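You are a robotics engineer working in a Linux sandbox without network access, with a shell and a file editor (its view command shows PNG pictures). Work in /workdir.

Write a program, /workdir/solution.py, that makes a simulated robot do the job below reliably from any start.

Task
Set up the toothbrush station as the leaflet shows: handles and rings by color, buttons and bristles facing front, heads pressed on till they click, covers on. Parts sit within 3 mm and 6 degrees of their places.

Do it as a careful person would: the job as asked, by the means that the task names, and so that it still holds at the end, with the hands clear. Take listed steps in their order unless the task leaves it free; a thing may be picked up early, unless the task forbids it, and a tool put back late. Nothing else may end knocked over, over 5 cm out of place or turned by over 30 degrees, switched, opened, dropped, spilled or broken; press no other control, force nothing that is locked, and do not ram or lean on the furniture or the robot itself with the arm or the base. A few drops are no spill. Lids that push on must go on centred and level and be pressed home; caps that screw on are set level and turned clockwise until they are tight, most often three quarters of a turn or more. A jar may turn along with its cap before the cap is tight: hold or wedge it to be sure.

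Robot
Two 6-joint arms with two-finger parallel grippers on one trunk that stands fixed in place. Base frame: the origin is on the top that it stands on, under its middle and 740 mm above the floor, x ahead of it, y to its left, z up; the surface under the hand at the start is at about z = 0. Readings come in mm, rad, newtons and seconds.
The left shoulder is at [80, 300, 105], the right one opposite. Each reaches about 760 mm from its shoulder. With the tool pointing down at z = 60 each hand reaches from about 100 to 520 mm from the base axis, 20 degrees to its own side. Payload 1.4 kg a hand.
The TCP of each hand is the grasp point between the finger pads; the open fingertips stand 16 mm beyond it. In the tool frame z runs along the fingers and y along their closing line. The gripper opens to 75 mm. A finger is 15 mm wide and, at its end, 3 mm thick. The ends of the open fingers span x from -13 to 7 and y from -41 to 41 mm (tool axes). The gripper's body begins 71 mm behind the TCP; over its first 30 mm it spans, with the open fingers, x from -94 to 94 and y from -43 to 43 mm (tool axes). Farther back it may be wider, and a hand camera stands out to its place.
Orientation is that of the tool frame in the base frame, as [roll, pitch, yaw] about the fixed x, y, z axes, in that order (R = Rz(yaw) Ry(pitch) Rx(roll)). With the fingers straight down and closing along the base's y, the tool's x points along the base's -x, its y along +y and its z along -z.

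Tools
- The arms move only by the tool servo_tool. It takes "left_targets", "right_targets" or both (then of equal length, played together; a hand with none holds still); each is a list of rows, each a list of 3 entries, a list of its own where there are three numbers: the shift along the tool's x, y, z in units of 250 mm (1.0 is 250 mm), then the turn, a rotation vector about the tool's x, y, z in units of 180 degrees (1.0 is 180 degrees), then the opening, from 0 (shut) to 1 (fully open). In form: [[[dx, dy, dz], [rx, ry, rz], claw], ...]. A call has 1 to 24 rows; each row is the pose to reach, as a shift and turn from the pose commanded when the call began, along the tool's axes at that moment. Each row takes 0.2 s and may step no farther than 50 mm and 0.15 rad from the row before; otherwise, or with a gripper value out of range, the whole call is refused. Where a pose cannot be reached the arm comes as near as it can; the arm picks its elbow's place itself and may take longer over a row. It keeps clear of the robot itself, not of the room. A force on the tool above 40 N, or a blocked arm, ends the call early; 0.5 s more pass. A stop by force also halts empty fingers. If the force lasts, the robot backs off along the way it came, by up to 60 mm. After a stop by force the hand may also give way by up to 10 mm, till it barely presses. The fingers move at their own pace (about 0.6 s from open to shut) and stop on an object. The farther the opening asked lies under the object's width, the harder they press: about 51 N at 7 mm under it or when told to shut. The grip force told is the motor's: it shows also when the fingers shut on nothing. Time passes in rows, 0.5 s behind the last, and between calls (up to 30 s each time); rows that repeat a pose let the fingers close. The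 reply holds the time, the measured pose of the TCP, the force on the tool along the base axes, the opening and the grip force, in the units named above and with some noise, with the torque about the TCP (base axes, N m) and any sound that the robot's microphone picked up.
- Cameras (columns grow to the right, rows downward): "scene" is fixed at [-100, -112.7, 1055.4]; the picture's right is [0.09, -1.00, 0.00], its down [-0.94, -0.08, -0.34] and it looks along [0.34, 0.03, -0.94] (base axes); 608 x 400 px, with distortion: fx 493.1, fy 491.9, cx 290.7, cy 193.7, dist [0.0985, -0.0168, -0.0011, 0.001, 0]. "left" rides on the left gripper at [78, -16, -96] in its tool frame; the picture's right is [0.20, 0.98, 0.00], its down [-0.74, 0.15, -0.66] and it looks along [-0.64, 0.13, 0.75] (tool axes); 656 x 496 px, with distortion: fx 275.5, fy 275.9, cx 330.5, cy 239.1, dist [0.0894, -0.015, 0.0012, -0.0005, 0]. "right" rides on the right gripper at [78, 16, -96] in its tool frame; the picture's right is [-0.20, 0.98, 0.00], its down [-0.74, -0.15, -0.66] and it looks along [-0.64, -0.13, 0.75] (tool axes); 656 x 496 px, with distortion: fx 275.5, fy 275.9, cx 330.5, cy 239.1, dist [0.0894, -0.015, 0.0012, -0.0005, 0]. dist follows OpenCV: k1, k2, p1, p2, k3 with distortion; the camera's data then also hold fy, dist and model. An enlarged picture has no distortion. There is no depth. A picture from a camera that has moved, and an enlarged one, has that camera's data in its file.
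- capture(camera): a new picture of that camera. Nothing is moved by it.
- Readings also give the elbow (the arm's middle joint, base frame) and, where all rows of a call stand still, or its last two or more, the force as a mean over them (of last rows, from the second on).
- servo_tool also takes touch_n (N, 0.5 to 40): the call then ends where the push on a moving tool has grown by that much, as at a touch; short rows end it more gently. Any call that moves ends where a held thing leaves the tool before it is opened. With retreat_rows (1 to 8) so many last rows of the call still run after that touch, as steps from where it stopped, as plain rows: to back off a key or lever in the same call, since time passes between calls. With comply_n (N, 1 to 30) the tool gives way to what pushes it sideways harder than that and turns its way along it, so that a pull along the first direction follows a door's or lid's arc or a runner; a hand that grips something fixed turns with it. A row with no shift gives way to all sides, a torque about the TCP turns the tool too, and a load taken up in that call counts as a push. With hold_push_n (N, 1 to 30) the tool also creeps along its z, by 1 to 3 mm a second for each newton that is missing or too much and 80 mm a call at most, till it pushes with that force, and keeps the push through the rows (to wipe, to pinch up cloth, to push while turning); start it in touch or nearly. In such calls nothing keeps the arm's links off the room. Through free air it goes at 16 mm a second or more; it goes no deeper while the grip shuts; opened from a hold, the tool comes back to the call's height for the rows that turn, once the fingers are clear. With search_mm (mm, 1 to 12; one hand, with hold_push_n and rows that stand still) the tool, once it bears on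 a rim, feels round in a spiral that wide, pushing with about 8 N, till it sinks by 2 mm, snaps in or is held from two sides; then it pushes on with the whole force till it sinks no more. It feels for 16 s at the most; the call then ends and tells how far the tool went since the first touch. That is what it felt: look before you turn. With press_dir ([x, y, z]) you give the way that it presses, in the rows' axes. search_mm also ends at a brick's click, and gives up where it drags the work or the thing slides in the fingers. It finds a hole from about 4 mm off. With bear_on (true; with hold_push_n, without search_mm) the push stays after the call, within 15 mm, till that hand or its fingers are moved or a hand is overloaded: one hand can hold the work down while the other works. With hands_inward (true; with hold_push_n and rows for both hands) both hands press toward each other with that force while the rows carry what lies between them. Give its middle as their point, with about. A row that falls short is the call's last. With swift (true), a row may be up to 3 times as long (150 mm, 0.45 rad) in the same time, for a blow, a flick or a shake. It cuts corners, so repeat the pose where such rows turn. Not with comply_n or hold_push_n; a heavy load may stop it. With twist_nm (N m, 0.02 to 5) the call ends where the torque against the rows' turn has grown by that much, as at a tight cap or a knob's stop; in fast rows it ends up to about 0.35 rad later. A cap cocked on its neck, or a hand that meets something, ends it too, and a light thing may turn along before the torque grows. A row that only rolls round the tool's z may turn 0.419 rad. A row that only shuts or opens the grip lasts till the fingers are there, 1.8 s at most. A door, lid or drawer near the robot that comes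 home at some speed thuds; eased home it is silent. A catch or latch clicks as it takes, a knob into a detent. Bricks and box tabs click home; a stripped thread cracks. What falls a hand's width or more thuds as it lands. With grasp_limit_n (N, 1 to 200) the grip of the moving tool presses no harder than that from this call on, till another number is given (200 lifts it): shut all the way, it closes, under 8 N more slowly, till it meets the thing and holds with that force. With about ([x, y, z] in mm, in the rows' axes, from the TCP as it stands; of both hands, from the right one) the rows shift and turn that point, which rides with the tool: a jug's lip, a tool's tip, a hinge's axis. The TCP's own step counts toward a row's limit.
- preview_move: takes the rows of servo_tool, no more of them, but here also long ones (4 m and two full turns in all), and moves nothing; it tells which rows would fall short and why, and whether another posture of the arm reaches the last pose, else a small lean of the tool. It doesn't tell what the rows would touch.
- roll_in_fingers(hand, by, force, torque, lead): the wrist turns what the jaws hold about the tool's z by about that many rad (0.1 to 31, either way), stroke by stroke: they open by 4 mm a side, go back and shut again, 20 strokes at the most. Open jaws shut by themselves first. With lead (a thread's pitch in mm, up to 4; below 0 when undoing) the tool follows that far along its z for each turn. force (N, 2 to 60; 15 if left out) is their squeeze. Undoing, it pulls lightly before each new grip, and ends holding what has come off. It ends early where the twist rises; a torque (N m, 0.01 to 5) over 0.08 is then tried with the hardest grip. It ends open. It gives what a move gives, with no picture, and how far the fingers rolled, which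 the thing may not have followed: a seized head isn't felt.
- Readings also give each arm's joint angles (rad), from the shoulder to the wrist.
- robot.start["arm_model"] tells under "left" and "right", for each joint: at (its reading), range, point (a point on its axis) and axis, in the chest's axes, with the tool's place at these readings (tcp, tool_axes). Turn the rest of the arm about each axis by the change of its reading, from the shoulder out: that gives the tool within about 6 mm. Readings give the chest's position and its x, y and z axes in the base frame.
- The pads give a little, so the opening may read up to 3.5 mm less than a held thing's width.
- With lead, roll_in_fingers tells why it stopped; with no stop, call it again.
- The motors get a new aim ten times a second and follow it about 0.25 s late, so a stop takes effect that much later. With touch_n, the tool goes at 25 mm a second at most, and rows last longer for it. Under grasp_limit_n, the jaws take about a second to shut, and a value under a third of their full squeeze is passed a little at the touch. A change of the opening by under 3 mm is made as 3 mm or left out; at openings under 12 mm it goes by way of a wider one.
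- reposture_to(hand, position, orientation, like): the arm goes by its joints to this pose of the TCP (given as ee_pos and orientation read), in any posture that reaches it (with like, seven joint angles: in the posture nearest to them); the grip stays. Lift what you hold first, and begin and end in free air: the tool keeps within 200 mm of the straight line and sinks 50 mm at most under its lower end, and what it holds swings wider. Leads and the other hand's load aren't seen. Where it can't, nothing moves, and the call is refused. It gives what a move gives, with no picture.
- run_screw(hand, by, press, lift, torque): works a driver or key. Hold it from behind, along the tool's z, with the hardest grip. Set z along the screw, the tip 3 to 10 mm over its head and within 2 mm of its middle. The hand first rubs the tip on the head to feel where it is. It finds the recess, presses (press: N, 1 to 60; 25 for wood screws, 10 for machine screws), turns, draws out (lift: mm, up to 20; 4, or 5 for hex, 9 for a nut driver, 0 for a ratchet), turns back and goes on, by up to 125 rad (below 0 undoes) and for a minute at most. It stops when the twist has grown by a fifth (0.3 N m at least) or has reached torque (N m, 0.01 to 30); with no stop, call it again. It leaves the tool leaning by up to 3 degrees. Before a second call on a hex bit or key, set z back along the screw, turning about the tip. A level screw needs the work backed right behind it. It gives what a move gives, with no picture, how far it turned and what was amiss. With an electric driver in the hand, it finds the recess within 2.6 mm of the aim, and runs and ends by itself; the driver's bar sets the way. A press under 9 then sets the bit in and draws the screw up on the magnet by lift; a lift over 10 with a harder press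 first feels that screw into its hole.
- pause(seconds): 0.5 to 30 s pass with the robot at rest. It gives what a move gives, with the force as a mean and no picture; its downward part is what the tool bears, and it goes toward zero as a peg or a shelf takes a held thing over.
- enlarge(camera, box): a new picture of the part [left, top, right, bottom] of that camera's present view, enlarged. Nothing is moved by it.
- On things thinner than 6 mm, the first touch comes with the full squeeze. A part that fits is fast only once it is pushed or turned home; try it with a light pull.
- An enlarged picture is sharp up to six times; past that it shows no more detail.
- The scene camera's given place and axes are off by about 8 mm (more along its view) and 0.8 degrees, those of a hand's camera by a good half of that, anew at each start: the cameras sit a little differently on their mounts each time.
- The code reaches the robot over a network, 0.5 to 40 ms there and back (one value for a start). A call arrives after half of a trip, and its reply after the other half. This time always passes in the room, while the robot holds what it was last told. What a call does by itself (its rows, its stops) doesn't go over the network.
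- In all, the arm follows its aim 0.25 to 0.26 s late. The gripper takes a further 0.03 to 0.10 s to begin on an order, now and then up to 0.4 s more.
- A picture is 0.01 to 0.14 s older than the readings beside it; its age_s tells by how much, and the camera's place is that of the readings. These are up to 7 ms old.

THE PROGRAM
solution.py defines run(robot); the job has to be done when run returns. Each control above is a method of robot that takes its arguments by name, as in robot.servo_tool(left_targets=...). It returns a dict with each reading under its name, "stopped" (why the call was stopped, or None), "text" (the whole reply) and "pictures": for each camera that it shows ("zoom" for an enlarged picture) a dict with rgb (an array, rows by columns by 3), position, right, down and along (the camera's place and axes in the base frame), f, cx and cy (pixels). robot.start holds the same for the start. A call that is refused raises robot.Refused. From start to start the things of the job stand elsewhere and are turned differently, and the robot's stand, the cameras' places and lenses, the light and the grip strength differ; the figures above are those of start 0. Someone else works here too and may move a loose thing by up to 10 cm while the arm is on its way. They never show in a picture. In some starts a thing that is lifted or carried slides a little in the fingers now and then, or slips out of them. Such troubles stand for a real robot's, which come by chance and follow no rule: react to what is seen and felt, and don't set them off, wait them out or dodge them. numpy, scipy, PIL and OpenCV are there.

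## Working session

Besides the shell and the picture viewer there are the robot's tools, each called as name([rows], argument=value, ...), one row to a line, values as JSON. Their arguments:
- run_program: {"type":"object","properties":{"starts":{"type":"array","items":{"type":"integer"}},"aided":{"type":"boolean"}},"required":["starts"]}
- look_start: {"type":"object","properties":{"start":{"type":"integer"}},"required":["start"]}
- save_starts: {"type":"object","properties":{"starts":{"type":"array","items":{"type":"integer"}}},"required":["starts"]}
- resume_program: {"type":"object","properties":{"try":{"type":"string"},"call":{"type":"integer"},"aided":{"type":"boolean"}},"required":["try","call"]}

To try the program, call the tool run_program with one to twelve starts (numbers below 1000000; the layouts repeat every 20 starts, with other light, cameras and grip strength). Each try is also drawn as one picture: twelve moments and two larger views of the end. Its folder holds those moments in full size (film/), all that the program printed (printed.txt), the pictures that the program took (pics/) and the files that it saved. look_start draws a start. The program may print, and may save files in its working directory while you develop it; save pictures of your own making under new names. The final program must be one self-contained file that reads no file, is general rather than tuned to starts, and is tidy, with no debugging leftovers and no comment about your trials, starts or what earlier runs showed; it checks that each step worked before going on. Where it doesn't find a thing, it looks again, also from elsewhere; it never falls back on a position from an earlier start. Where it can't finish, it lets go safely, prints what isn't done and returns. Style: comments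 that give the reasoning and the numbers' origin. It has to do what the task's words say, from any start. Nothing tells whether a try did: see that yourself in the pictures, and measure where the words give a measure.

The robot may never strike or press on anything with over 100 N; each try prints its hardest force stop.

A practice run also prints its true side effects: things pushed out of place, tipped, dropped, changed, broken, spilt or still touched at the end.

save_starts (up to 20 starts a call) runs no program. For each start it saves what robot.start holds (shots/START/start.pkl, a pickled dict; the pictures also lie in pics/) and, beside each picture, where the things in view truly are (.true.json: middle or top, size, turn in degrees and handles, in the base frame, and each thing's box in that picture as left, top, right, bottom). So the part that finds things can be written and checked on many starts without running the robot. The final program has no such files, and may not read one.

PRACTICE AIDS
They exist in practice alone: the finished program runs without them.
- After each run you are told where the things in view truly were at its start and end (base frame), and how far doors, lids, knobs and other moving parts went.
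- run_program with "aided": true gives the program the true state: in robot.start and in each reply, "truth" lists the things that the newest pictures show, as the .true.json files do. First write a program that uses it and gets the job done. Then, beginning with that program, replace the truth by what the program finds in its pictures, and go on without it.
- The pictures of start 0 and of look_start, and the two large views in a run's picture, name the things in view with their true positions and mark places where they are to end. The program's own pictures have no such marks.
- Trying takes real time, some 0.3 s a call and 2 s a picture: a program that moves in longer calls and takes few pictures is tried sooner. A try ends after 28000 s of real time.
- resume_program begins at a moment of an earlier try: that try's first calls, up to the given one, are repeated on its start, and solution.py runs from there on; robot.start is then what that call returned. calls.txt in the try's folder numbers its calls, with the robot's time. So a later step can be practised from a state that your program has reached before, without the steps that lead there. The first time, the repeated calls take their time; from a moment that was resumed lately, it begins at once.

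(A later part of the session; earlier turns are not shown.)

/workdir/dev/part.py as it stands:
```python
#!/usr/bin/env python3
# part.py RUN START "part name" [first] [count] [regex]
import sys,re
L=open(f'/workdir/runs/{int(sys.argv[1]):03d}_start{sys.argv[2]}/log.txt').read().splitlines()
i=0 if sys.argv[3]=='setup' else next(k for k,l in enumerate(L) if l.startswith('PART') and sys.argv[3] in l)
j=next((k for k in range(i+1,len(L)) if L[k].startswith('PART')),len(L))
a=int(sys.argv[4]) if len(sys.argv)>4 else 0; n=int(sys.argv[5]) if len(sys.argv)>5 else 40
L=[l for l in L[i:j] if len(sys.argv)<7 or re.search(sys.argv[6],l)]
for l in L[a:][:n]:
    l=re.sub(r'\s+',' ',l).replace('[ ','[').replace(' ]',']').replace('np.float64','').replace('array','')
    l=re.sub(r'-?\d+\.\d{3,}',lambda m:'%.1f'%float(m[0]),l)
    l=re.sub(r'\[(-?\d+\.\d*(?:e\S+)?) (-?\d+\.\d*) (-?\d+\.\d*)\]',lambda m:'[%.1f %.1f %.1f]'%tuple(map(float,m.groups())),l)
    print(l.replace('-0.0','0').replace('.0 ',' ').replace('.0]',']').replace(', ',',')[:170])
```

```bash
cd /workdir; cat src/d_arm.py; python3 dev/part.py 37 82 "blue ring" 0 200 | cut -c1-220 | head -120
```

```text
# ----------------------------------------------------------------------------------------------
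# Moving an arm and looking with its camera
# ----------------------------------------------------------------------------------------------
def camera_pose(shot):
    axes = np.array([shot["right"], shot["down"], shot["along"]]).T
    return pose(shot["position"], Rotation.from_matrix(axes).as_matrix())


class Arm:
    """One arm, driven by poses of where its tool truly is.

    Four things part a command from the true pose. Friction: a joint stops once its command leads
    it by less than a dead band, so each joint is commanded that much ahead. Play: a link that
    gravity doesn't load trails its motor. Encoder offsets: they are measured with the hand's
    camera and added to the readings. What is left, up to 12 mm, changes with the posture: a
    correction for it is found from the things in view, and holds till the arm travels on.
    """
    # Dead bands (rad) backward and forward: command minus reading at the end of slow ramps.
    DEAD_BAND = np.array([[-11, -27, -19, -24, -20, -17], [11, 20, 17, 19, 21, 15]]) / 1000
    # A joint breaks loose in steps of 2 to 8 mrad, so it is left alone within half of one.
    LEAST_STEP = np.array([1.3, 1.8, 2.0, 3.0, 3.5, 5.0]) / 1000
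    # The scatter (rad) of the places at which the joints stick again.
    SCATTER = np.array([2.5, 2, 2, 2.5, 2.5, 4]) / 1000
    # Half the play (rad), seen by the camera when a motor turns back.
    PLAY = np.array([3.3, 0, 0, 0, 1.5, 0]) / 1000
    # N m per rad: torque over lead, measured by pressing the fingers on the station.
    STIFFNESS = np.array([80.0, 80, 80, 10, 10, 10])
    correction = np.eye(4)
    posted = False  # whether its camera watches the other hand's work
    lead = np.zeros(6)  # the part of the joints' commands that exerts a force
    snapped = False  # whether a snap has been heard
    load = hold = None  # the part in the fingers, and its pose in the tool's frame

    def __init__(self, robot, side):
        self.robot, self.side = robot, side
        self.chain = Chain(robot.start["arm_model"][side], np.array(robot.start["chest position"]))
        self.band = self.DEAD_BAND.copy()
        self.offsets = np.zeros(6)
        self.shunned = []  # poses at which a grasp has failed
        self.claw = 1.0
        self.white = np.ones(3)
        self.q = self.chain.home
        self.read(robot.start)
        self.command = self.reading
        self.lens = Picture(robot.start["pictures"][side], None)
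        self.given_mount = inverse(self.chain.forward(self.motors)) @ camera_pose(robot.start["pictures"][side])
        self.mount = self.finger_mount = self.given_mount

    def read(self, reply):
        self.reply = reply
        self.reading = pose(reply[self.side + "_ee_pos"],
                            Rotation.from_euler("xyz", reply[self.side + "_orientation"]).as_matrix())
        # The joints read in steps of 1.5 mrad; the tool's position, good to 0.1 mm, refines them.
        q = np.array(reply[self.side + "_joint angles"])[Chain.MOVING]
        T, points, axes = self.chain.links(q)
        J = np.cross(axes, T[:3, 3] - points).T
        self.motors = q + J.T @ np.linalg.solve(J @ J.T + 200 ** 2 * np.eye(3), self.reading[:3, 3] - T[:3, 3])
        self.q = np.clip(self.q, self.motors - self.PLAY, self.motors + self.PLAY)
        self.opening = reply[self.side + "_opening"]
        self.force = np.array(reply[self.side + "_wrist_force"])

    def links(self, q):
        """The tool's true pose at these motor angles, and a point and the axis of each joint."""
        tool, points, axes = self.chain.links(q + self.offsets)
        return self.correction @ tool, carry(self.correction, points), axes

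    @property
    def tool(self):
        return self.links(self.q)[0]

    def joints_for(self, T, near=None):
        """The motor angles that truly put the tool at T, and their margin to the joints' ends."""
        q, margin = self.chain.solve(inverse(self.correction) @ T, None if near is None else near + self.offsets)
        q = q - self.offsets
        if margin > -1:
            margin = min((q - self.chain.limits[:, 0]).min(), (self.chain.limits[:, 1] - q).min())
        return q, margin

    def send(self, commands, **options):
        """Plays commanded poses as the rows of one call."""
        back = inverse(self.command)
        rows = [[list((back @ T)[:3, 3] / 250), list(rotvec((back @ T)[:3, :3]) / np.pi), self.claw]
                for T in commands]
        reply = self.robot.servo_tool(**{self.side + "_targets": rows}, **options)
        self.read(reply)
        self.posted = False
        self.snapped |= "heard: snap" in reply["text"]
        # After a stop the robot takes the measured pose as its command.
        self.command = self.reading if reply["stopped"] else commands[-1]
        if "out of reach" in reply["text"]:
            # A row that falls short leaves the command at some pose on the way: set it anew.
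            self.command = self.reading
            with contextlib.suppress(self.robot.Refused):
                self.read(self.robot.reposture_to(hand=self.side, position=reply[self.side + "_ee_pos"],
                                                  orientation=reply[self.side + "_orientation"],
                                                  like=reply[self.side + "_joint angles"]))
            return "out of reach"
        if self.load is not None:
            self.load.pose = self.tool @ self.hold
            if self.opening < self.load.least_width / 2:
                part, self.load = self.load, None
                raise Lost("the %s slipped out of the fingers" % part.name)
        return reply["stopped"]

    def drive(self, aims, hold=1, **options):
        """Commands a list of joint angles as they are. Returns why it stopped, or None."""
        commands, self.lead = [], np.zeros(6)
        for aim in aims:
            goal = self.chain.forward(np.clip(aim, self.chain.limits[:, 0] + 0.004, self.chain.limits[:, 1] - 0.004))
            before = commands[-1] if commands else self.command
            distance, angle = gap(before, goal)
            parts = int(max(distance / 48, angle / 0.145)) + 1
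            commands += [blend(before, goal, (i + 1) / parts) for i in range(parts)]
        commands += commands[-1:] * hold
        for i in range(0, len(commands), 24):
            stopped = self.send(commands[i:i + 24], **options)
            if stopped:
                return stopped
        return None

    @property
    def aim(self):
        return self.chain.solve(self.command, self.q)[0]

    def follow(self, path, force=None, point=FINGERTIP, **options):
        """Runs through a list of joint angles, each joint commanded ahead by its dead band.

        By the end, a point of the tool exerts the force (N, base axes). Without one the arm is in
        free air, and the dead bands, which change with posture and load, are learnt on the way."""
        aim, last, way, run, aims = self.aim - self.lead, self.q, np.zeros(6), np.zeros(6), []
        lead = np.zeros(6) if force is None else self.lead_for(path[-1], force, point)
        for q, pushing in zip(path, np.linspace(self.lead, lead, len(path) + 1)[1:]):
            moving = (np.abs(q - last) > self.LEAST_STEP) | ((q - last) * way > 0)
            run = np.where(moving, np.where((q - last) * way > 0, run, 0) + q - last, run)
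            way = np.sign(run)
            aim = np.where(moving, q + np.where(way > 0, self.band[1], self.band[0]), aim)
            last = np.where(moving, q, last)
            aims.append(aim + pushing)
        stopped = self.drive(aims, **options)
        if not stopped:
            self.lead = lead
            self.q = np.where(np.abs(run) > 0.015, self.motors - way * self.PLAY, self.q)
            if force is None:
                self.learn(way, last)
        return stopped

    def learn(self, way, wanted):
        """Corrects the dead bands of the joints that went one way (+1, -1) toward wanted angles."""
        for side, used in enumerate((way < 0, way > 0)):
            learnt = self.band[side] + 0.55 * np.clip(wanted - self.q, -0.012, 0.012)
            learnt = np.clip(learnt, self.DEAD_BAND[side] - 0.025, self.DEAD_BAND[side] + 0.025)
            self.band[side] = np.where(used, learnt, self.band[side])

    def lead_for(self, q, force, point):
        """How far the joints' commands have to lead for a point of the tool to exert a force."""
        tool, points, axes = self.links(q)
        return np.cross(axes, carry(tool, point) - points) @ force / 1000 / self.STIFFNESS

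    def move(self, *goals, step=35.0, opening=None, **options):
        """Straight lines through the goals, step mm a row. Returns why it stopped, or None."""
        if opening is not None:
            self.claw = float(np.clip(opening / 75, 0, 1))
        path, before, q = [], self.tool, self.q
        for goal in goals:
            distance, angle = gap(before, goal)
            rows = int(max(distance / step, angle / min(0.12, step / 150))) + 1
            for i in range(rows):
                q, margin = self.joints_for(blend(before, goal, (i + 1) / rows), q)
                if margin < -0.05:
                    raise Trouble("the %s arm can't reach %s" % (self.side, goal[:3, 3].round()))
                path.append(q)
            before = goal
        return self.follow(path, **options)

    def run_through(self, waypoints, pace=0.11):
        """Straight lines in joint space, pace rad a row and slower at the end."""
        path = []
        for a, b in zip(waypoints, waypoints[1:]):
            path += list(np.linspace(a, b, int(np.abs(b - a).max() / pace) + 2)[1:])
        before = path[-2] if len(path) > 1 else waypoints[0]
        return self.follow(path[:-1] + [before + share * (path[-1] - before) for share in (0.6, 0.9, 1.0)])

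    @property
    def weights(self):
        """In a fine move, 1 mm sideways counts as much as 2.5 mm of height or 2 degrees; a long load's turn, more."""
        return np.array([1, 1, 0.4, 29, 29, 29 if self.load is None else self.load.lever])

    def miss(self, goal, point):
        """The weighted shift of a point (tool frame) and turn that would take the tool to the goal."""
        tool = self.tool
        return np.r_[carry(goal, point) - carry(tool, point), rotvec(goal[:3, :3] @ tool[:3, :3].T)] * self.weights

    def nudge(self, goal, point=(0, 0, 0), learn=True):
        """A fine move of a few mm.

        Each joint that is stirred adds its scatter, so only the set of joints with the least expected
        error moves. The commands end in the middle of the dead bands, where nothing creeps."""
        tool, points, axes = self.links(self.q)
        J = (np.hstack([np.cross(axes, carry(tool, point) - points), axes]) * self.weights).T
        miss = self.miss(goal, point)
        steps = [np.linalg.lstsq(J * used, miss, rcond=1e-6)[0] * used
                 for used in map(np.array, itertools.product((0, 1), repeat=6))]
        step = min(steps[1:], key=lambda x: ((miss - J @ x) ** 2).sum() + ((J * self.SCATTER * (x != 0)) ** 2).sum())
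        start, rest = np.where(step == 0, self.motors, self.q), self.band.mean(0)
        lead = np.select([step < 0, step > 0], self.band, rest)
        shares = np.linspace(0, 1, int(np.linalg.norm(miss[:3] / self.weights[:3]) / 4) + 2)[1:]
        self.drive([start + share * step + lead for share in [*shares, 1, 1]] + [start + step + rest], hold=0)
        if learn:
            self.learn(np.sign(step), start + step)

    def settle(self, goal, point=(0, 0, 0), within=0.65, tries=3):
        """Moves till the readings put a point of the tool within so many mm of its goal."""
        if np.linalg.norm(carry(goal, point) - carry(self.tool, point)) > 8 or gap(goal, self.tool)[1] > 0.05:
            self.move(goal, step=8)
        for _ in range(tries):
            if np.linalg.norm(self.miss(goal, point)) > within:
                self.nudge(goal, point)

    def press(self, goal, force, point):
        """Pushes straight down with a point of the tool, as if that stood at the goal.

        A command that simply lay below the point would bend the soft wrist and make the hand skid."""
        q = self.joints_for(goal, self.q)[0]
        lead = self.lead_for(q, -force * UP, point)
        rows = int(np.abs(lead - self.lead).max() / 0.04) + 2
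        self.drive([q + self.band.mean(0) + pushing for pushing in np.linspace(self.lead, lead, rows + 1)[1:]])
        self.lead = lead

    def relax(self):
        """Stops pushing, without moving."""
        self.drive([self.motors + self.band.mean(0)])

    def grip(self, opening, **options):
        """Moves only the fingers."""
        self.claw = float(np.clip(opening / 75, 0, 1))
        if opening:
            self.load = None
        self.send([self.command], **options)

    def look(self, around=None):
        """A picture from the hand's camera, enlarged to just show the points if there are any."""
        tool = self.tool
        if around is None:
            shot = self.robot.capture(camera=self.side)["pictures"][self.side]
        else:
            size = self.lens.size
            pixels = np.clip(self.lens.pixels(carry(inverse(tool @ self.mount), around)), 0, size)
            low, high = pixels.min(0), pixels.max(0)
            half = size / 2 * np.clip(((high - low) / size).max(), 1 / 6, 1)
            middle = np.clip((low + high) / 2, half, size - half)
            box = [int(v) for v in np.r_[middle - half, middle + half]]
            shot = self.robot.enlarge(camera=self.side, box=box)["pictures"]["zoom"]
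        return Picture(shot, tool @ self.mount, fingers_at(tool, self.opening), self.white)

    def correct(self, picture):
        """Takes over where a fit has put the picture that it has just taken."""
        self.correction = picture.pose @ inverse(self.tool @ self.mount) @ self.correction
        if self.load is not None:
            self.load.pose = self.tool @ self.hold
PART blue ring
 plan 2.86 ((90.0),(34.0)) ((-61.9),(33.9))
 round 11 of 11 [0.7 3.4 1.9] [-0.4 0 -0.2] [] 1.5 256
 gone ['head of the green brush'] 256
 scan head of the green brush [192.31 93.27] 0.31 (([191.95,94.5 ,5.67]),-172) 257
 scan head of the green brush [192.33 150.3] 0.25 (([190.32,152.56,5.46]),-154) 258
 scan head of the green brush [206.64 182.88] 0.21 (([200.83,183.49,5.16]),-140) 259
 examine blue ring [272.2 129.2 2.5] -127.3 0.2 moved [-0.4 0.2 0.6] [-0.2 -0.1 -0.3] 0.91 False 260
 examine blue ring [272 129.2 3.1] -127.2 0.2 moved [-0.2 0 0.6] [0.1 0 0] 0.9 False 264
 gripped 20.3 [-0.2 -0.1 -1.1] ((-37.4),(34.3)) 39.5
 examine blue ring [272.3 129.2 49.2] -126.5 1.8 moved [-0.7 0.4 0.9] [0 -1 0.7] 0.85 True 269
 post ((1.9),([324.97,-298.27,200.56]),((47.2),(32.0)))
 round 3 of 4 [-0.1 0.3 1] [-0.2 -0.4 0.2] [] 0 271
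 watch [0.8 0.3 -0.4] 0.94 272
 round 2 of 2 [-1.1 -0.2 0.8] [0.1 0.1 0.1] [] 0 274
 examine blue ring [301.1 -151.8 178.1] -151.8 0.1 moved [-0.1 0.2 0] [0.4 0.4 0] 0.87 False 275
 measure [0.9 -0.8 53.2] [-0.4 -0.4 -0.2] moved [-0.3 0.1 0.4] [0.5 0 -0.8] [0.8 -0.5 0.7] [0 0 0] [[0.89,0.78],[0.93,0.89]] 276
 measure [0.3 1.7 26.3] [0.6 0 0] moved [0.1 0.1 -0.1] [-0.2 -0.1 -1.2] [0.8 0 0.2] [0 0 0] [[0.98,0.75],[0.97,0.87]] 282
 measure [-0.1 -0.9 33.4] [2 0.3 -0.1] moved [0.2 -0.1 -0.3] [0.4 -0.4 0.7] [0.5 -0.2 0.2] [0 0 0] [[0.97,0.88],[0.94,0.91]] 287
 measure [0 -0.1 30.5] [1.1 0.3 0] moved [0.2 0 0.1] [0 0.2 -0.2] [0.3 0 0] [0 0 0] [[0.98,0.78],[0.93,0.9]] 290
 thread 27.3 0 0 [3.1 11.8] [-1.1 3.2 -3]
 measure [-0.1 -0.8 9] [-1.1 0.1 -0.7] moved [0 0 0.1] [-0.1 0.1 -0.1] [0.2 -0.5 0.5] [0 0 0] [[0.88,0.83],[0.94,0.91]] 296
 measure [-0.1 -0.8 12] [-0.1 0.1 -1.1] moved [0 0 0.1] [-0.1 0.3 -0.2] [0.1 -0.3 0.3] [0 0 0] [[0.97,0.86],[0.95,0.87]] 301
 measure [0.2 -0.6 10.7] [-0.1 -0.1 -1.1] moved [-0.1 0 0.1] [0 0.1 0] [0.2 -0.3 0.3] [0 0 0] [[0.91,0.8],[0.94,0.9]] 306
 measure [-0.2 -1.2 9.7] [-0.2 -0.3 -0.3] moved [0 0 0] [0.3 0 0.1] [0.2 -0.2 0.2] [0 0 0] [[0.92,0.86],[0.93,0.88]] 311
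 measure [-0.1 -0.1 11.8] [0.2 -0.4 -0.1] moved [0 0 0] [-0.1 0 0.1] [0.2 -0.1 0.1] [0 0 0] [[0.95,0.8],[0.94,0.92]] 316
 thread 9.1 0 0 [1. 0.] [-1.3 1.2 -1.9]
 press 5 [-0.2 -1 -1.6] [-0.1 -1.4 6] 20.3 False
 measure [-0.1 0 -0.1] [-0.2 0.4 0.5] moved [0 0 0.1] [-0.2 0 0.3] [0.2 -0.1 0.2] [0 0 0] [[0.77,0.55],[0.92,0.86]] 322
 measure [-0.1 -0.4 -0.9] [1 0.2 0.6] moved [1 0.1 0.6] [-0.2 -0.1 0.4] [0.3 -0.2 0.1] [0 0 0] [[0.25,0.61],[0.92,0.85]] 322
 measure [-0.1 0.8 -1] [8.4 -1 0.1] moved [2.6 1.1 0.5] [-0.2 0 0.3] [0.2 -0.2 0.3] [0 0 0] [[0.71,0.69],[0.92,0.86]] 322
 TROUBLE the left arm can't reach [301 -150 157] 323
 post ((1.72),([367.68,-292.15,188.87]),((63.7),(44.0)))
 round 4 of 4 [0.6 -1.9 2] [0.1 -0.3 0.3] [] 0.9 329
 watch [0.3 1.1 -0.3] 0.96 330
 round 3 of 3 [-2.2 1.1 0.3] [-0.4 0 0.2] [] 0.6 332
 examine blue ring [303.8 -152.6 123.9] -136.9 8.6 moved [-0.1 0.5 0.7] [0.1 0 -0.7] 0.63 True 333
 examine blue ring [302.4 -151.6 124.2] -135.5 9 moved [-1.4 1 0.3] [-0.2 -0.4 1.4] 0.53 True 338
 TROUBLE the blue ring isn't where it was 339
 round 4 of 4 [-0.6 -0.7 0] [-0.3 0.1 0.4] [([0.,0.,0.])] 0 343
 round 5 of 5 [-0.1 0 0.7] [-0.2 -0.1 0.2] [([0.,0.,0.])] 0 345
 scan blue ring [456.38 -307.58] 0.42 (([450.56,-317.38,4.81]),-139) 346
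 round 4 of 4 [-0.2 -0.5 1.7] [-0.1 -0.1 0.4] [([1.14,-1.7 ,0.06])] 0.9 349
 round 6 of 6 [1.4 -1.3 1.4] [-0.4 -0.3 0.4] [([1.7 ,-3.59,0.02])] 1.7 351
 scan blue ring [414.38 10.42] 0 (([414.38,10.42,4.]),-77) 352
 round 5 of 5 [0.2 -0.1 1] [0.1 -0.1 0.2] [([0.,0.,0.])] 0 354
 round 5 of 6 [-0.5 -1.3 0] [-0.3 -0.3 0.1] [([0. ,0.68,0.01])] 0.3 357
 TROUBLE the blue ring can't be found 357
 round 4 of 4 [0.5 -0.2 1.3] [0.1 0 0.2] [([0.,0.,0.])] 0 359
 scan blue ring [286.38 -179.58] 0 (([286.38,-179.58,4.]),173) 360
 round 5 of 5 [-1.1 0.1 -0.9] [0 0.1 0.1] [([0.,0.,0.])] 0 362
 scan blue ring [386.38 -321.58] 0.15 (([388.89,-326.31,5.29]),-155) 363
 round 4 of 4 [0 -0.5 1.9] [-0.1 -0.2 0.4] [([-0.13,0.7 ,0.04])] 0.4 366
 round 6 of 6 [1.8 -1.5 2] [-0.5 -0.4 0.3] [([-0.13,-1.1 ,-0.])] 0.5 368
 scan blue ring [410.38 8.42] 0 (([410.38,8.42,4.]),-77) 369
 round 5 of 5 [-0.1 0 1] [0.1 0.1 0.2] [([0.,0.,0.])] 0 371
 round 5 of 6 [0.2 -1.4 0] [-0.3 -0.4 0.1] [([0.28,0.63,0.02])] 0.2 374
 TROUBLE the blue ring can't be found 374
FAILED blue ring the blue ring can't be found
 TRUTH [('station',213,-115,18,179,0),('handle',309,-155,82,178,0),('ring',309,-155,129,-112,0)]
CHECKPOINT p4f call 374 clock None {'servo_tool': (198,810),'capture': (50,92),'enlarge': (126,218)} cpu 95
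```

```bash
cd /workdir; cat runs/037_start85/printed.txt | cut -c1-260 | tail -50; python3 dev/fin.py 37; python3 dev/moved.py 37
```

```text
Stopped: the right arm can't reach [240. -71.  37.].
Not done: blue handle, pink handle, green handle, orange handle, blue ring, pink ring, green ring, orange ring, head of the blue brush, head of the pink brush, head of the green brush, head of the orange brush, cover of the blue brush, cover of the pink brush,
start46 handle:1/-2/0,1/-1/0,1/-1/0,1/-1/0 cover:1/+0/0,0/+0/0,0/-1/0 insert:0/+0/0 tumbler:0/+0/0 paste:1/-2/0 floss:1/+0/0
start55 handle:1/+0/0,1/+1/0,1/+0/0,1/+0/0 cover:1/-1/0,1/+1/0,2/+0/0,1/-1/1 insert:1/+0/0 tumbler:2/+0/0 paste:3/-1/0 floss:2/+0/0
start58 handle:1/+1/0,0/+0/0,1/+0/0,0/-1/0 cover:1/+0/0,1/+1/0,1/-1/0 insert:1/+0/0 tumbler:1/+0/0 paste:1/+0/0 floss:1/+0/0
start59 handle:1/-1/0,1/+1/0,1/+0/0,0/+1/0 cover:3/+1/0,1/+1/0,1/+1/0,0/+0/0 insert:1/+0/0 tumbler:2/+0/0 paste:2/+1/0 floss:1/+0/0
start70 handle:1/-1/0,1/-1/0,0/+0/0,1/+0/0 cover:1/+0/0,1/-1/0,1/-2/0 insert:2/+0/0 tumbler:1/+0/0 paste:2/+2/0 floss:1/+0/0
start74 handle:0/+5/0,0/-1/0,1/-2/0,1/+1/0 cover:2/-1/0,1/-1/0,2/-2/0 insert:2/+0/0 tumbler:2/+0/0 paste:1/+0/0 floss:0/+0/0
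start76 handle:0/-2/0,1/+0/0,1/+1/0,0/+0/0 cover:0/-1/0,1/-1/0,2/+0/0,1/-2/0 insert:1/+0/0 tumbler:1/+0/0 paste:1/-3/0 floss:1/+0/0
start82 handle:1/-1/0,1/-1/0,1/+0/0,1/+0/0 cover: insert: tumbler: paste: floss:
start85 handle: cover: insert: tumbler: paste: floss:
start88 handle:1/+0/0,1/+0/0,1/-2/0,0/+0/0 cover:1/+0/0,1/-1/0,2/-1/0 insert:1/+0/0 tumbler:2/+0/0 paste:0/-2/0 floss:2/+0/0
start91 handle:0/+3/0,1/+0/0,0/+0/0,1/+0/0 cover:1/-2/0,1/-1/0,1/-1/0 insert:1/+0/0 tumbler:3/+0/0 paste:2/-1/0 floss:1/+0/0
start93 handle:1/-1/0,0/+1/0,1/-1/0,0/+0/0 cover:1/+0/0,1/-1/0,1/-1/0 insert:1/+0/0 tumbler:2/+0/0 paste:1/+0/0 floss:1/+0/0
== 46
32-53 toothbrush station [277 -86 18]->[217 34 18] y-78->178 t0
690 cover new [304 170 19] t0
682-699 bristle cover7 [307 169 67]->[304 169 62] y-121->-120 t0
702-795 bristle cover7 [303 169 62]->[308 168 67] y-120->-121 t1
796-814 bristle cover7 [308 167 67]->[302 170 62] y-122->-122 t0
848-853 drip insert [ 236 -399  12]->[ 262 -415  12] y-93->-94 t0
900-903 drip insert [452 21 44]->[222 65 46] y-121->178 t0
1089-1092 floss pot [ 333 -398  61]->[279 193 63] y-92->-47 t0
1116-1118 floss pot [281 194 64]->[157 69 61] y-48->-49 t2
== 55
32-52 toothbrush station [ 259 -123  18]->[210 -20 18] y-71->179 t0
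1134-1137 floss pot [ 326 -448  61]->[290 161 60] y-72->-5 t2
== 58
32-53 toothbrush station [ 307 -129  18]->[220 -12 18] y-107->178 t0
800 cover new [307 148 19] t0
791-809 bristle cover12 [312 144 66]->[306 150 62] y-122->-121 t0
861-864 drip insert [ 233 -433  12]->[ 264 -433  12] y-93->-92 t0
883-886 drip insert [ 262 -431  52]->[436 -30 56] y-92->-122 t0
998-1002 rinsing tumbler [277 14 63]->[275 18 66] y-58->-60 t2
1125-1127 floss pot [ 329 -434  61]->[304 148 64] y-93->-35 t0
1153-1155 floss pot [306 147 63]->[159 28 60] y-36->-69 t1
== 59
32-52 toothbrush station [ 276 -127  18]->[225 -24 18] y-69->-180 t0
793 cover new [295 158 19] t0
784-802 bristle cover11 [301 157 66]->[297 158 62] y-118->-117 t0
805-854 bristle cover11 [297 158 62]->[301 159 67] y-117->62 t0
1154-1157 floss pot [ 327 -414  62]->[305 156 63] y-82->-6 t1
1184-1186 floss pot [303 161 64]->[161 10 62] y-6->-39 t1
== 70
32-49 toothbrush station [ 275 -107  18]->[211 -19 18] y153->-176 t0
855 cover new [311 254 19] t0
983-985 drip insert [211  9 28]->[211  4 25] y-177->-177 t2
985-989 drip insert [211  4 25]->[211  9 28] y-177->-177 t1
1013-1017 drip insert [208  6 25]->[212 10 26] y-177->-176 t1
1090-1094 rinsing tumbler [ 334 -502  40]->[ 251 -490  40] y-89->-89 t0
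1179-1181 rinsing tumbler [264 13 66]->[267  9 64] y-35->-35 t1
1182-1186 rinsing tumbler [267  9 64]->[265 14 65] y-35->-33 t1
1187-1191 rinsing tumbler [265 14 65]->[264 13 70] y-33->-34 t2
1261-1265 rinsing tumbler [265 12 59]->[263 13 64] y-34->-34 t0
1478-1480 floss pot [273 162 64]->[146  7 62] y-17->-74 t1
== 74
32-55 toothbrush station [312 -68 18]->[251 -98 18] y9->167 t0
57-72 toothbrush station [251 -98 18]->[222 -24 18] y167->-177 t0
1163 cover new [304 158 19] t0
1222-1225 drip insert [ 237 -428  51]->[498 58 53] y-89->-88 t1
1250-1252 drip insert [502 64 45]->[219  8 42] y-89->-178 t1
1284-1288 drip insert [222  1 26]->[220  4 30] y-177->-177 t1
1297-1301 drip insert [222  0 26]->[219  5 30] y-177->-177 t1
1307-1309 drip insert [219  4 29]->[222  0 26] y-177->-177 t2
1323-1327 drip insert [222  0 26]->[219  3 31] y-177->-177 t1
1351-1355 drip insert [219  0 25]->[222  2 30] y-177->-177 t1
1361-1363 drip insert [221  3 31]->[220  0 26] y-177->-177 t0
1364-1368 drip insert [220  0 26]->[219  4 30] y-177->-177 t1
1369-1371 drip insert [219  4 30]->[219  1 25] y-177->-177 t0
1377-1379 drip insert [220  2 28]->[221 -2 25] y-177->-177 t1
== 76
32-51 toothbrush station [ 284 -131  18]->[219 -18 18] y-104->179 t0
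794 cover new [321 186 19] t0
852-855 drip insert [ 239 -429  52]->[500 28 50] y-90->-88 t1
920-924 rinsing tumbler [ 337 -496  40]->[ 245 -468  40] y-90->-89 t0
1094-1096 floss pot [ 334 -426  62]->[306 139 60] y-90->-32 t1
1119-1121 floss pot [311 142 63]->[161 16 62] y-33->-69 t1
== 82
33-53 toothbrush station [ 303 -217  18]->[ 214 -115  18] y-91->179 t0
== 85

== 88
33-55 toothbrush station [ 293 -147  18]->[205 -12 18] y-76->179 t0
886 cover new [300 149 19] t0
1138-1141 floss pot [ 336 -425  61]->[297 143 60] y-94->-40 t1
1165-1167 floss pot [302 144 64]->[146 22 61] y-40->-71 t1
== 91
32-52 toothbrush station [ 213 -154  18]->[217 -17 18] y-90->-176 t0
282-287 blue name ring [231 236  9]->[206 218  9] y-3->-8 t0
1018 cover new [325 191 19] t0
1121-1125 drip insert [220  8 25]->[217 13 26] y-177->-177 t1
1130-1132 drip insert [216 12 29]->[220  8 26] y-178->-178 t1
1133-1137 drip insert [220  8 26]->[217 12 29] y-178->-177 t1
1147-1149 drip insert [216 13 29]->[219  8 26] y-177->-177 t1
1150-1153 drip insert [219  8 26]->[217 12 29] y-177->-177 t1
1154-1156 drip insert [217 12 29]->[221  7 25] y-177->-177 t1
1157-1161 drip insert [221  7 25]->[216 12 29] y-177->-177 t1
1200-1202 drip insert [216 11 31]->[219  7 26] y-176->-176 t1
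1203-1207 drip insert [219  7 26]->[215 13 30] y-176->-176 t1
1380-1383 floss pot [ 283 -441  60]->[202 142 61] y-87->12 t1
1410-1412 floss pot [204 144 62]->[156 13 60] y11->28 t1
== 93
33-53 toothbrush station [198 -27 18]->[193 86 18] y-76->-177 t0
731 cover new [315 287 19] t0
736-855 bristle cover5 [315 287 19]->[316 292 19] y-89->91 t0
867-911 bristle cover4 [316 293 61]->[316 286 65] y92->-149 t2
993-996 drip insert [ 181 -361  50]->[440 48 50] y-83->-58 t1
1233-1235 floss pot [ 280 -347  57]->[403 40 62] y-83->-8 t1
1263-1265 floss pot [402 49 56]->[129 115 61] y-8->25 t2
```

```bash
cd /workdir; python3 dev/part.py 37 74 setup 0 200 | cut -c1-200 | head -130
```

```text
 sight right [0] [309.5 -48.6 0] [0. 0.52 4.5 -3.54 -0.9 0.27]
 sight right [0,0] [288.7 -72 0] [0.13 -3.83 5.28 1.49 -0.56 -0.32]
 sight right [0,0,0] [289.5 -70.7 0] [0.35 -3. 4.39 1.95 0.12 -0.13]
 sight right [0,0,0,0] [293 -65.4 0] [0.5 -1.35 2.52 2.41 0.14 0.12]
 sight right [0,0,0,0,0] [292.4 -66 0] [0.48 -1.35 2.46 2.54 0.13 01]
 sight left [0,0,0,0,0,5] [307.9 -81.3 0] [-0. 0.08 0.08 -0.15 -0.59 0.25]
 sight left [0,0,0,0,0,5,5] [309.8 -74.3 0] [-0. -0.58 0.71 0.18 0.21 2.07]
 sight left [0,0,0,0,0,5,5,5] [313.2 -75.7 0] [-0. 0.06 0.15 -0. 0.41 2.48]
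 sight right [0,0,0,0,0,0,0,0,0] [302.3 -76.9 0] [-1.93 -1.38 2.39 2.71 0.23 -0.41]
 round 0 of 0 [0 0 0] [0 0 0] [] 0 25
 scan blue handle [394. 152.] 0.83 (([395.34,152.09,2.94]),-94) 26
 scan pink handle [392. 270.] 0.68 (([398.75,271.33,2.99]),-90) 27
 scan green handle [394. 92.] 0.78 (([394.08,92.08,2.82]),-93) 28
 scan orange handle [394. 212.] 0.69 (([396.92,212.46,3.02]),-91) 29
station [302.3 -76.9 0] 7.5 goal [215 -28.9 0]
gripped 55.8 [300.5 -77.1 0.5] [302.3 -76.9 0] 38
 drag [-22.4 -13.1 -0.2] [-2.2 5.8 -1.2] [9.6 6.7 1.3] 55.8
 drag [-12.4 -7.4 2] [-3.2 6.4 3.9] [7.7 5.9 -0.8] 56.2
 drag [2 -3.6 2.7] [-3.8 3.8 5.2] [7.1 4.5 0.9] 56.5
 drag [11.1 3 3.6] [-3.1 1.5 1.2] [3.9 5.6 -2.6] 56.5
 drag [7.9 15.9 3.4] [0 0.4 -2.6] [3.1 4.9 -0.7] 56.2
 drag [3.2 1.6 3.7] [-0.4 0.2 0.2] [1.7 1.4 -4.9] 56.2
 drag [3.4 5.2 4.9] [0.6 -0.3 0] [3.1 3.5 -7.3] 56.2
 drag [-3.9 6.3 5] [1.4 0.5 -0.2] [3.1 2.4 -6.3] 56.2
 drag [-4.1 0.1 5.2] [1.5 1.1 -1.2] [2.3 3.3 -6.5] 56.2
 drag [7.3 3.3 5.2] [1.7 -0.3 -0.7] [5.1 3.2 -5.6] 56.2
 drag [-1.2 -0.3 4.5] [1.8 0 -2.4] [-2.6 -4.8 -8.1] 56.2
 drag [5.6 -3.6 5.5] [0.8 -1.5 -0.8] [2.3 -1.9 -7.3] 56.2
 drag [-1.4 1.7 4.7] [1.1 -0.9 -0.7] [0.3 0.8 -9.5] 56.2
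 sight right [0,0,0,0,0,0,0,0,0,9] [242.2 -101.8 0] [-1.91 -0.94 1.87 2.92 0.24 -0.44]
station [242.2 -101.8 0] 165 goal [215 -28.9 0]
gripped 55.8 [238.5 -104.9 -2.2] [242.2 -101.8 0] 12
 drag [-4.3 -4.4 0.4] [-0.1 1 5.2] [-4.9 -2.8 -4.4] 56.2
 drag [-9.4 7 1.3] [0.9 2.3 -0.4] [1 -7.3 0] 56.5
 drag [-1.5 4.6 1.2] [1.7 2.9 -0.7] [0.6 -7.4 -2.2] 56.9
 drag [-0.1 1.5 1.3] [1.4 2.4 -1] [2.3 -8.6 -0.4] 56.5
 drag [-0.1 1.1 1.2] [1.4 2.4 -1.1] [0.1 -8.9 -2.5] 56.5
 drag [1.4 -1.5 1.1] [1.1 2.1 -0.7] [1 -8.8 -1.2] 56.2
 sight right [0,0,0,0,0,0,0,0,0,9,10] [215.3 -25.7 0] [-1.9 -0.88 1.78 2.96 0.25 -0.46]
station [215.3 -25.7 0] -179.1 goal [215 -28.9 0]
 round 0 of 0 [0 0 0] [0 0 0] [] 0 74
 scan tumbler [296.57 -488.64] 1.17 (([312.36,-504.22,5.98]),-137) 75
 scan toothpaste [337. -372.] 0.13 (([344.18,-363.68,4.71]),-101) 76
 scan toothpaste [313. -370.] 0.91 (([314.95,-369.25,0.56]),-91) 77
 scan floss [312.6 -434.3] 0.93 (([313.41,-434.81,4.08]),-122) 78
 round 1 of 1 [-0.7 1 2.9] [0.3 0 0] [] 0.1 80
 round 3 of 3 [-0.6 0.5 2.6] [0.1 -0.1 0] [] 0.6 82
 scan drip insert [217.5 -439.25] 0.98 (([215.54,-437.21,6.2]),-90) 83
 sight left [0,0,0,0,0,0,0,0,0,9,10,10] [214.9 -27.2 0] [0.7 -1.12 1.41 -0.19 0.09 1.27]
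 sight left [0,0,0,0,0,0,0,0,0,9,10,10,10] [216 -28.6 0] [0.73 -0.99 1.37 -0.47 0.28 1.22]
 sight left [0,0,0,0,0,0,0,0,0,9,10,10,10,10] [216 -29.3 0] [0.78 -0.9 1.29 -0.4 0.2 1.11]
 sight left [0,0,0,0,0,0,0,0,0,9,10,10,10,10,10] [216 -29.3 0] [0.79 -0.77 1.15 -0.3 0.22 1.1]
 round 0 of 0 [0 0 0] [0 0 0] [] 0 93
 scan blue handle [394. 154.] 0.88 (([396.53,153.38,2.71]),-92) 94
 scan pink handle [394. 270.] 0.89 (([400.43,271.33,2.8]),-92) 95
 scan green handle [394. 94.] 0.89 (([395.06,92.66,2.01]),-92) 96
 scan orange handle [396. 212.] 0.83 (([398.32,212.73,2.25]),-92) 97
 round 3 of 3 [2 2.4 1.4] [0.1 0 0.1] [] 0.4 99
 scan blue ring [277.63 215.53] 0.96 (([281.19,216.59,0.95]),-85) 100
 scan pink ring [271.63 99.53] 1 (([275.74,97.31,4.14]),-126) 101
 scan green ring [277.63 273.53] 1 (([283.08,276.54,0.85]),-65) 102
 scan orange ring [263.63 177.53] 0.98 (([267.16,177.12,2.69]),-102) 103
 scan cover of the blue brush [221.63 219.53] 1 (([224.14,218.64,2.27]),-91) 104
 scan cover of the pink brush [219.63 159.53] 1 (([222.29,158.44,2.25]),-91) 105
 scan cover of the green brush [223.63 277.53] 1 (([226.09,278.22,2.47]),-90) 106
 scan cover of the orange brush [217.63 99.53] 1 (([220.48,97.83,2.18]),-91) 107
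 scan head of the blue brush [202.34 261.24] 0.15 (([201.54,258.46,5.64]),-70) 108
 scan head of the blue brush [198.97 170.8] 0.17 (([199.23,171.38,5.33]),-93) 109
 scan head of the blue brush [197.43 124.89] 0.14 (([202.55,125.28,3.99]),-106) 110
 scan head of the blue brush [208.12 273.52] 0.17 (([204.01,271.97,4.75]),-38) 111
 scan head of the pink brush [199.58 214.31] 0.16 (([199.67,217.13,4.41]),-71) 112
 scan head of the pink brush [218.64 262.83] 0.19 (([212.95,260.81,2.98]),-91) 113
 scan head of the pink brush [204.68 158.29] 0.16 (([203.49,162.32,4.08]),-141) 114
 scan head of the pink brush [201.14 108.66] 0.12 (([200.66,110.41,4.54]),-126) 115
 scan head of the green brush [211.72 119.14] 0.21 (([206.84,122.14,5.14]),-94) 116
 round 6 of 6 [-0.1 0.1 1.7] [0 0 -0.2] [] 1 118
 scan head of the blue brush [339.44 152.05] 0.79 (([336.11,154.38,3.08]),-93) 119
 scan head of the pink brush [344.43 281.13] 0.87 (([340.15,273.72,2.37]),-93) 120
 scan head of the green brush [336.34 87.81] 0.82 (([332.69,95.01,3.55]),-93) 121
 scan head of the orange brush [341.43 217.05] 0.43 (([335.24,213.88,6.11]),-140) 122
 round 10 of 14 [3.5 3 2.1] [0.2 -0.2 0.1] [] 1.2 124
 scan head of the orange brush [199.35 248.82] 0.23 (([199.08,244.03,4.12]),-154) 125
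 scan head of the orange brush [200.6 294.18] 0.27 (([201.4 ,289.64,4.45]),-158) 126
 scan head of the orange brush [222.81 288.51] 0.14 (([221.95,282.5 ,3.7]),-152) 127
 scan head of the orange brush [206.37 281.86] 0.22 (([203.86,285.32,4.49]),-144) 128
 round 9 of 14 [-0.6 4.1 1.8] [0.1 0.2 -0.1] [] 1 130
 scan head of the orange brush [186.87 200.45] 0.16 (([192.79,197.81,4.93]),-92) 131
 scan head of the orange brush [183.42 107.95] 0.17 (([181.57,110.05,4.11]),-90) 132
 scan head of the orange brush [187.98 245.66] 0.12 (([182.46,244.89,4.2]),-3) 133
 scan head of the orange brush [185.58 152.31] 0.2 (([186.84,157. ,4.37]),-48) 134
 round 9 of 11 [2 1.2 1.5] [0.3 -0.1 0.2] [] 1.4 136
 scan head of the orange brush [209.77 263.88] 0.16 (([212.27,260. ,4.37]),-59) 137
 scan head of the orange brush [224.25 265.35] 0.16 (([220.56,270.26,3.68]),-24) 138
 scan head of the orange brush [211.34 276.25] 0.18 (([210.89,275. ,4.76]),-2) 139
 round 10 of 11 [-0.8 2.3 2.5] [0.6 -0.1 0.2] [] 1.1 141
 scan head of the orange brush [208.25 120.13] 0.17 (([206.95,116.18,3.95]),-180) 142
 scan head of the orange brush [218.7 116.38] 0.17 (([214.29,116.8 ,5.05]),-93) 143
 scan head of the orange brush [205.81 107.94] 0.12 (([203.69,107.01,4.65]),179) 144
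 round 10 of 11 [0.2 1.3 2] [0.1 0 0] [] 1.9 146
 scan head of the orange brush [219.58 173.02] 0.24 (([216.29,174.75,4.17]),-101) 147
 scan head of the orange brush [209.94 129.99] 0.17 (([211.75,130.17,4.29]),-152) 148
 scan head of the orange brush [218.15 122.08] 0.12 (([215.95,120.68,4.23]),-159) 149
 scan head of the orange brush [207.51 109.83] 0.2 (([204.75,110.66,3.36]),176) 150
 round 7 of 10 [-0.2 3.2 2.8] [0.6 -0.5 0.3] [] 1.2 152
 scan head of the orange brush [227.33 171.78] 0.17 (([225.13,173.11,4.37]),-162) 153
 scan head of the orange brush [212.06 133.55] 0.17 (([213.17,135.18,4.26]),-176) 154
 scan head of the orange brush [222.41 107.58] 0.2 (([223.44,105.49,3.49]),-148) 155
 scan head of the orange brush [222.48 119.59] 0.13 (([222.06,117.7 ,4.29]),165) 156
 round 7 of 9 [1.8 -0.2 1.7] [-0.1 -0.1 -0.1] [] 0.9 158
 scan head of the orange brush [227.96 267.06] 0.2 (([223.2 ,265.78,3.9]),-2) 159
 round 5 of 7 [-2.1 0.4 2.9] [0.3 -0.2 0.3] [] 1.4 161
 scan head of the orange brush [343.61 216.] 0.81 (([338.03,215.01,3.48]),-92) 162
 round 7 of 8 [-0.9 0 -0.1] [0.2 -0.1 0] [] 0.9 163
CHECKPOINT setup call 163 clock None {'servo_tool': (72,273),'capture': (33,71),'enlarge': (58,100)} cpu 63
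```

```bash
cd /workdir; ls runs/037_start85; cat dev/hist.py; cat dev/job.py; cat dev/fin.py
```

```text
calls.txt
film
film.png
log.txt
looks
pics
printed.txt
solution.py
# hist.py RUN START name x y [from]: truth history of the thing nearest (x,y)
import sys,glob,pickle,numpy as np
run,start,name,x,y=sys.argv[1:6]; last=None
for f in sorted(glob.glob(f'/workdir/runs/{int(run):03d}_start{start}/looks/*.pkl')):
    n=int(f[-8:-4])
    if len(sys.argv)>6 and n<int(sys.argv[6]): continue
    d=pickle.load(open(f,'rb')); tr=d[-1] or []
    for t in tr:
        if name in t['name'] and np.hypot(t['centre'][0]-float(x),t['centre'][1]-float(y))<25:
            k=(tuple(t['centre']),t['yaw'],t['tilt'])
            if k!=last: print(prev if last else '',n,d[-2],k); last=k
            prev=n
def report(bench,part):
    """truth of a part against its carrier (aided runs)"""
    seen=getattr(bench.left.robot,'seen',None)
    if seen:
        near=[t for t in seen if np.linalg.norm(np.array(t['centre'][:2])-part.pose[:2,3])<30 or 'station' in t['name']]
        log('  TRUTH',[(t['name'].split()[-1],*[round(v) for v in t['centre']],round(t['yaw']),t['tilt']) for t in near])
_fit_part,_set_up,_run,_inspect=fit_part,set_up,run,inspect
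def fit_part(bench,part):
    log('PART',part.name); why=_fit_part(bench,part); log('DONE' if why is None else 'FAILED',part.name,why)
    if part.pose is not None: report(bench,part)
    checkpoint(bench,'p%d'%bench.parts.index(part)+('' if why is None else 'f'))
    return why
def set_up(bench):
    if bench.station.pose is None: _set_up(bench); checkpoint(bench,'setup')
def inspect(bench):
    log('PART inspect'); _inspect(bench); checkpoint(bench,'inspect')
def full(robot,path=None):
    """the real run(), from the start or from a checkpoint"""
    global Bench
    if path:
        bench=restore(robot,path); refresh(bench); spy=bench.left.robot; cls=Bench
        def again(robot):
            global Bench
            Bench=cls; return bench
        Bench=again
    else: spy=Spy(robot)
    _run(spy); log('END',spy.n,spy.last.get('clock'))
def refresh(bench):
    """take over the present class constants and shapes"""
    fresh=[Handle(c,bench.station) for c in COLOURS]; ins=Insert(bench.station)
    fresh=fresh+[Ring(h) for h in fresh]+[Head(h) for h in fresh]+[Cover(Head(h)) for h in fresh]+[ins,Tumbler(ins),Paste(ins),Floss(ins)]
    for old,new in zip(bench.parts,fresh):
        if not hasattr(old,'lost'): old.lost=old.pose is None
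        for k,v in vars(new).items():
            if k not in ('pose','carrier','seat','seated','lost'): setattr(old,k,v)
    bench.tray.pieces=TRAY; bench.station.pieces=STATION
    for t in (bench.tray,bench.station): t.height=36
    for a in bench.arms:
        if not hasattr(a,'shunned'): a.shunned=[]; a.correction=np.eye(4)
    bench.steps=[bench.handles,bench.rings,bench.heads,bench.covers]+[[p] for p in bench.sundries]
# fin.py RUN: last known truth of everything against the station (aided runs)
import sys,glob,pickle,numpy as np
wrap=lambda a,p:(a+p/2)%p-p/2
X={'blue':-96,'pink':-32,'green':32,'orange':96}
for d in sorted(glob.glob(f'/workdir/runs/{int(sys.argv[1]):03d}_*'),key=lambda d:int(d.split('start')[1])):
    last={}
    for f in sorted(glob.glob(d+'/looks/*.pkl'))[-60:]:
        for t in pickle.load(open(f,'rb'))[-1] or []:
            last[t['name'],round(t['centre'][0]/30),round(t['centre'][1]/30),round(t['centre'][2]/10)]=t
            if 'station' in t['name']: S=t
    a=np.radians(S['yaw']); R=np.array([[np.cos(a),-np.sin(a)],[np.sin(a),np.cos(a)]]); out={}
    for t in last.values():
        p=(np.array(t['centre'][:2])-S['centre'][:2])@R; n=t['name']; z=t['centre'][2]; dy=t['yaw']-S['yaw']
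        k=int(np.clip(round((p[0]+96)/64),0,3)); x=-96+64*k
        for key,goal,Z,per in (('handle',(x,38),82,360),('ring',(x,38),129,0),('cover',(x,34.5),188,180),('head',(x,35),167,360),('insert',(0,-29.6),20,360),('tumbler',(-55.9,-29.6),52,0),('paste',(5.3,-29.6),59,180),('floss',(59.6,-29.6),33,0)):
            if key in n and abs(z-Z)<6 and np.linalg.norm(p-goal)<12: out[key,k]=(np.linalg.norm(p-goal),wrap(dy,per) if per else 0,t['tilt'],z-Z)
    print(d.split('_')[-1],' '.join(key+':'+','.join('%.0f/%+d/%d'%v[:3]+('%+d'%v[3] if v[3] else '') for kk,v in sorted(out.items()) if kk[0]==key) for key in ('handle','cover','insert','tumbler','paste','floss')))
```

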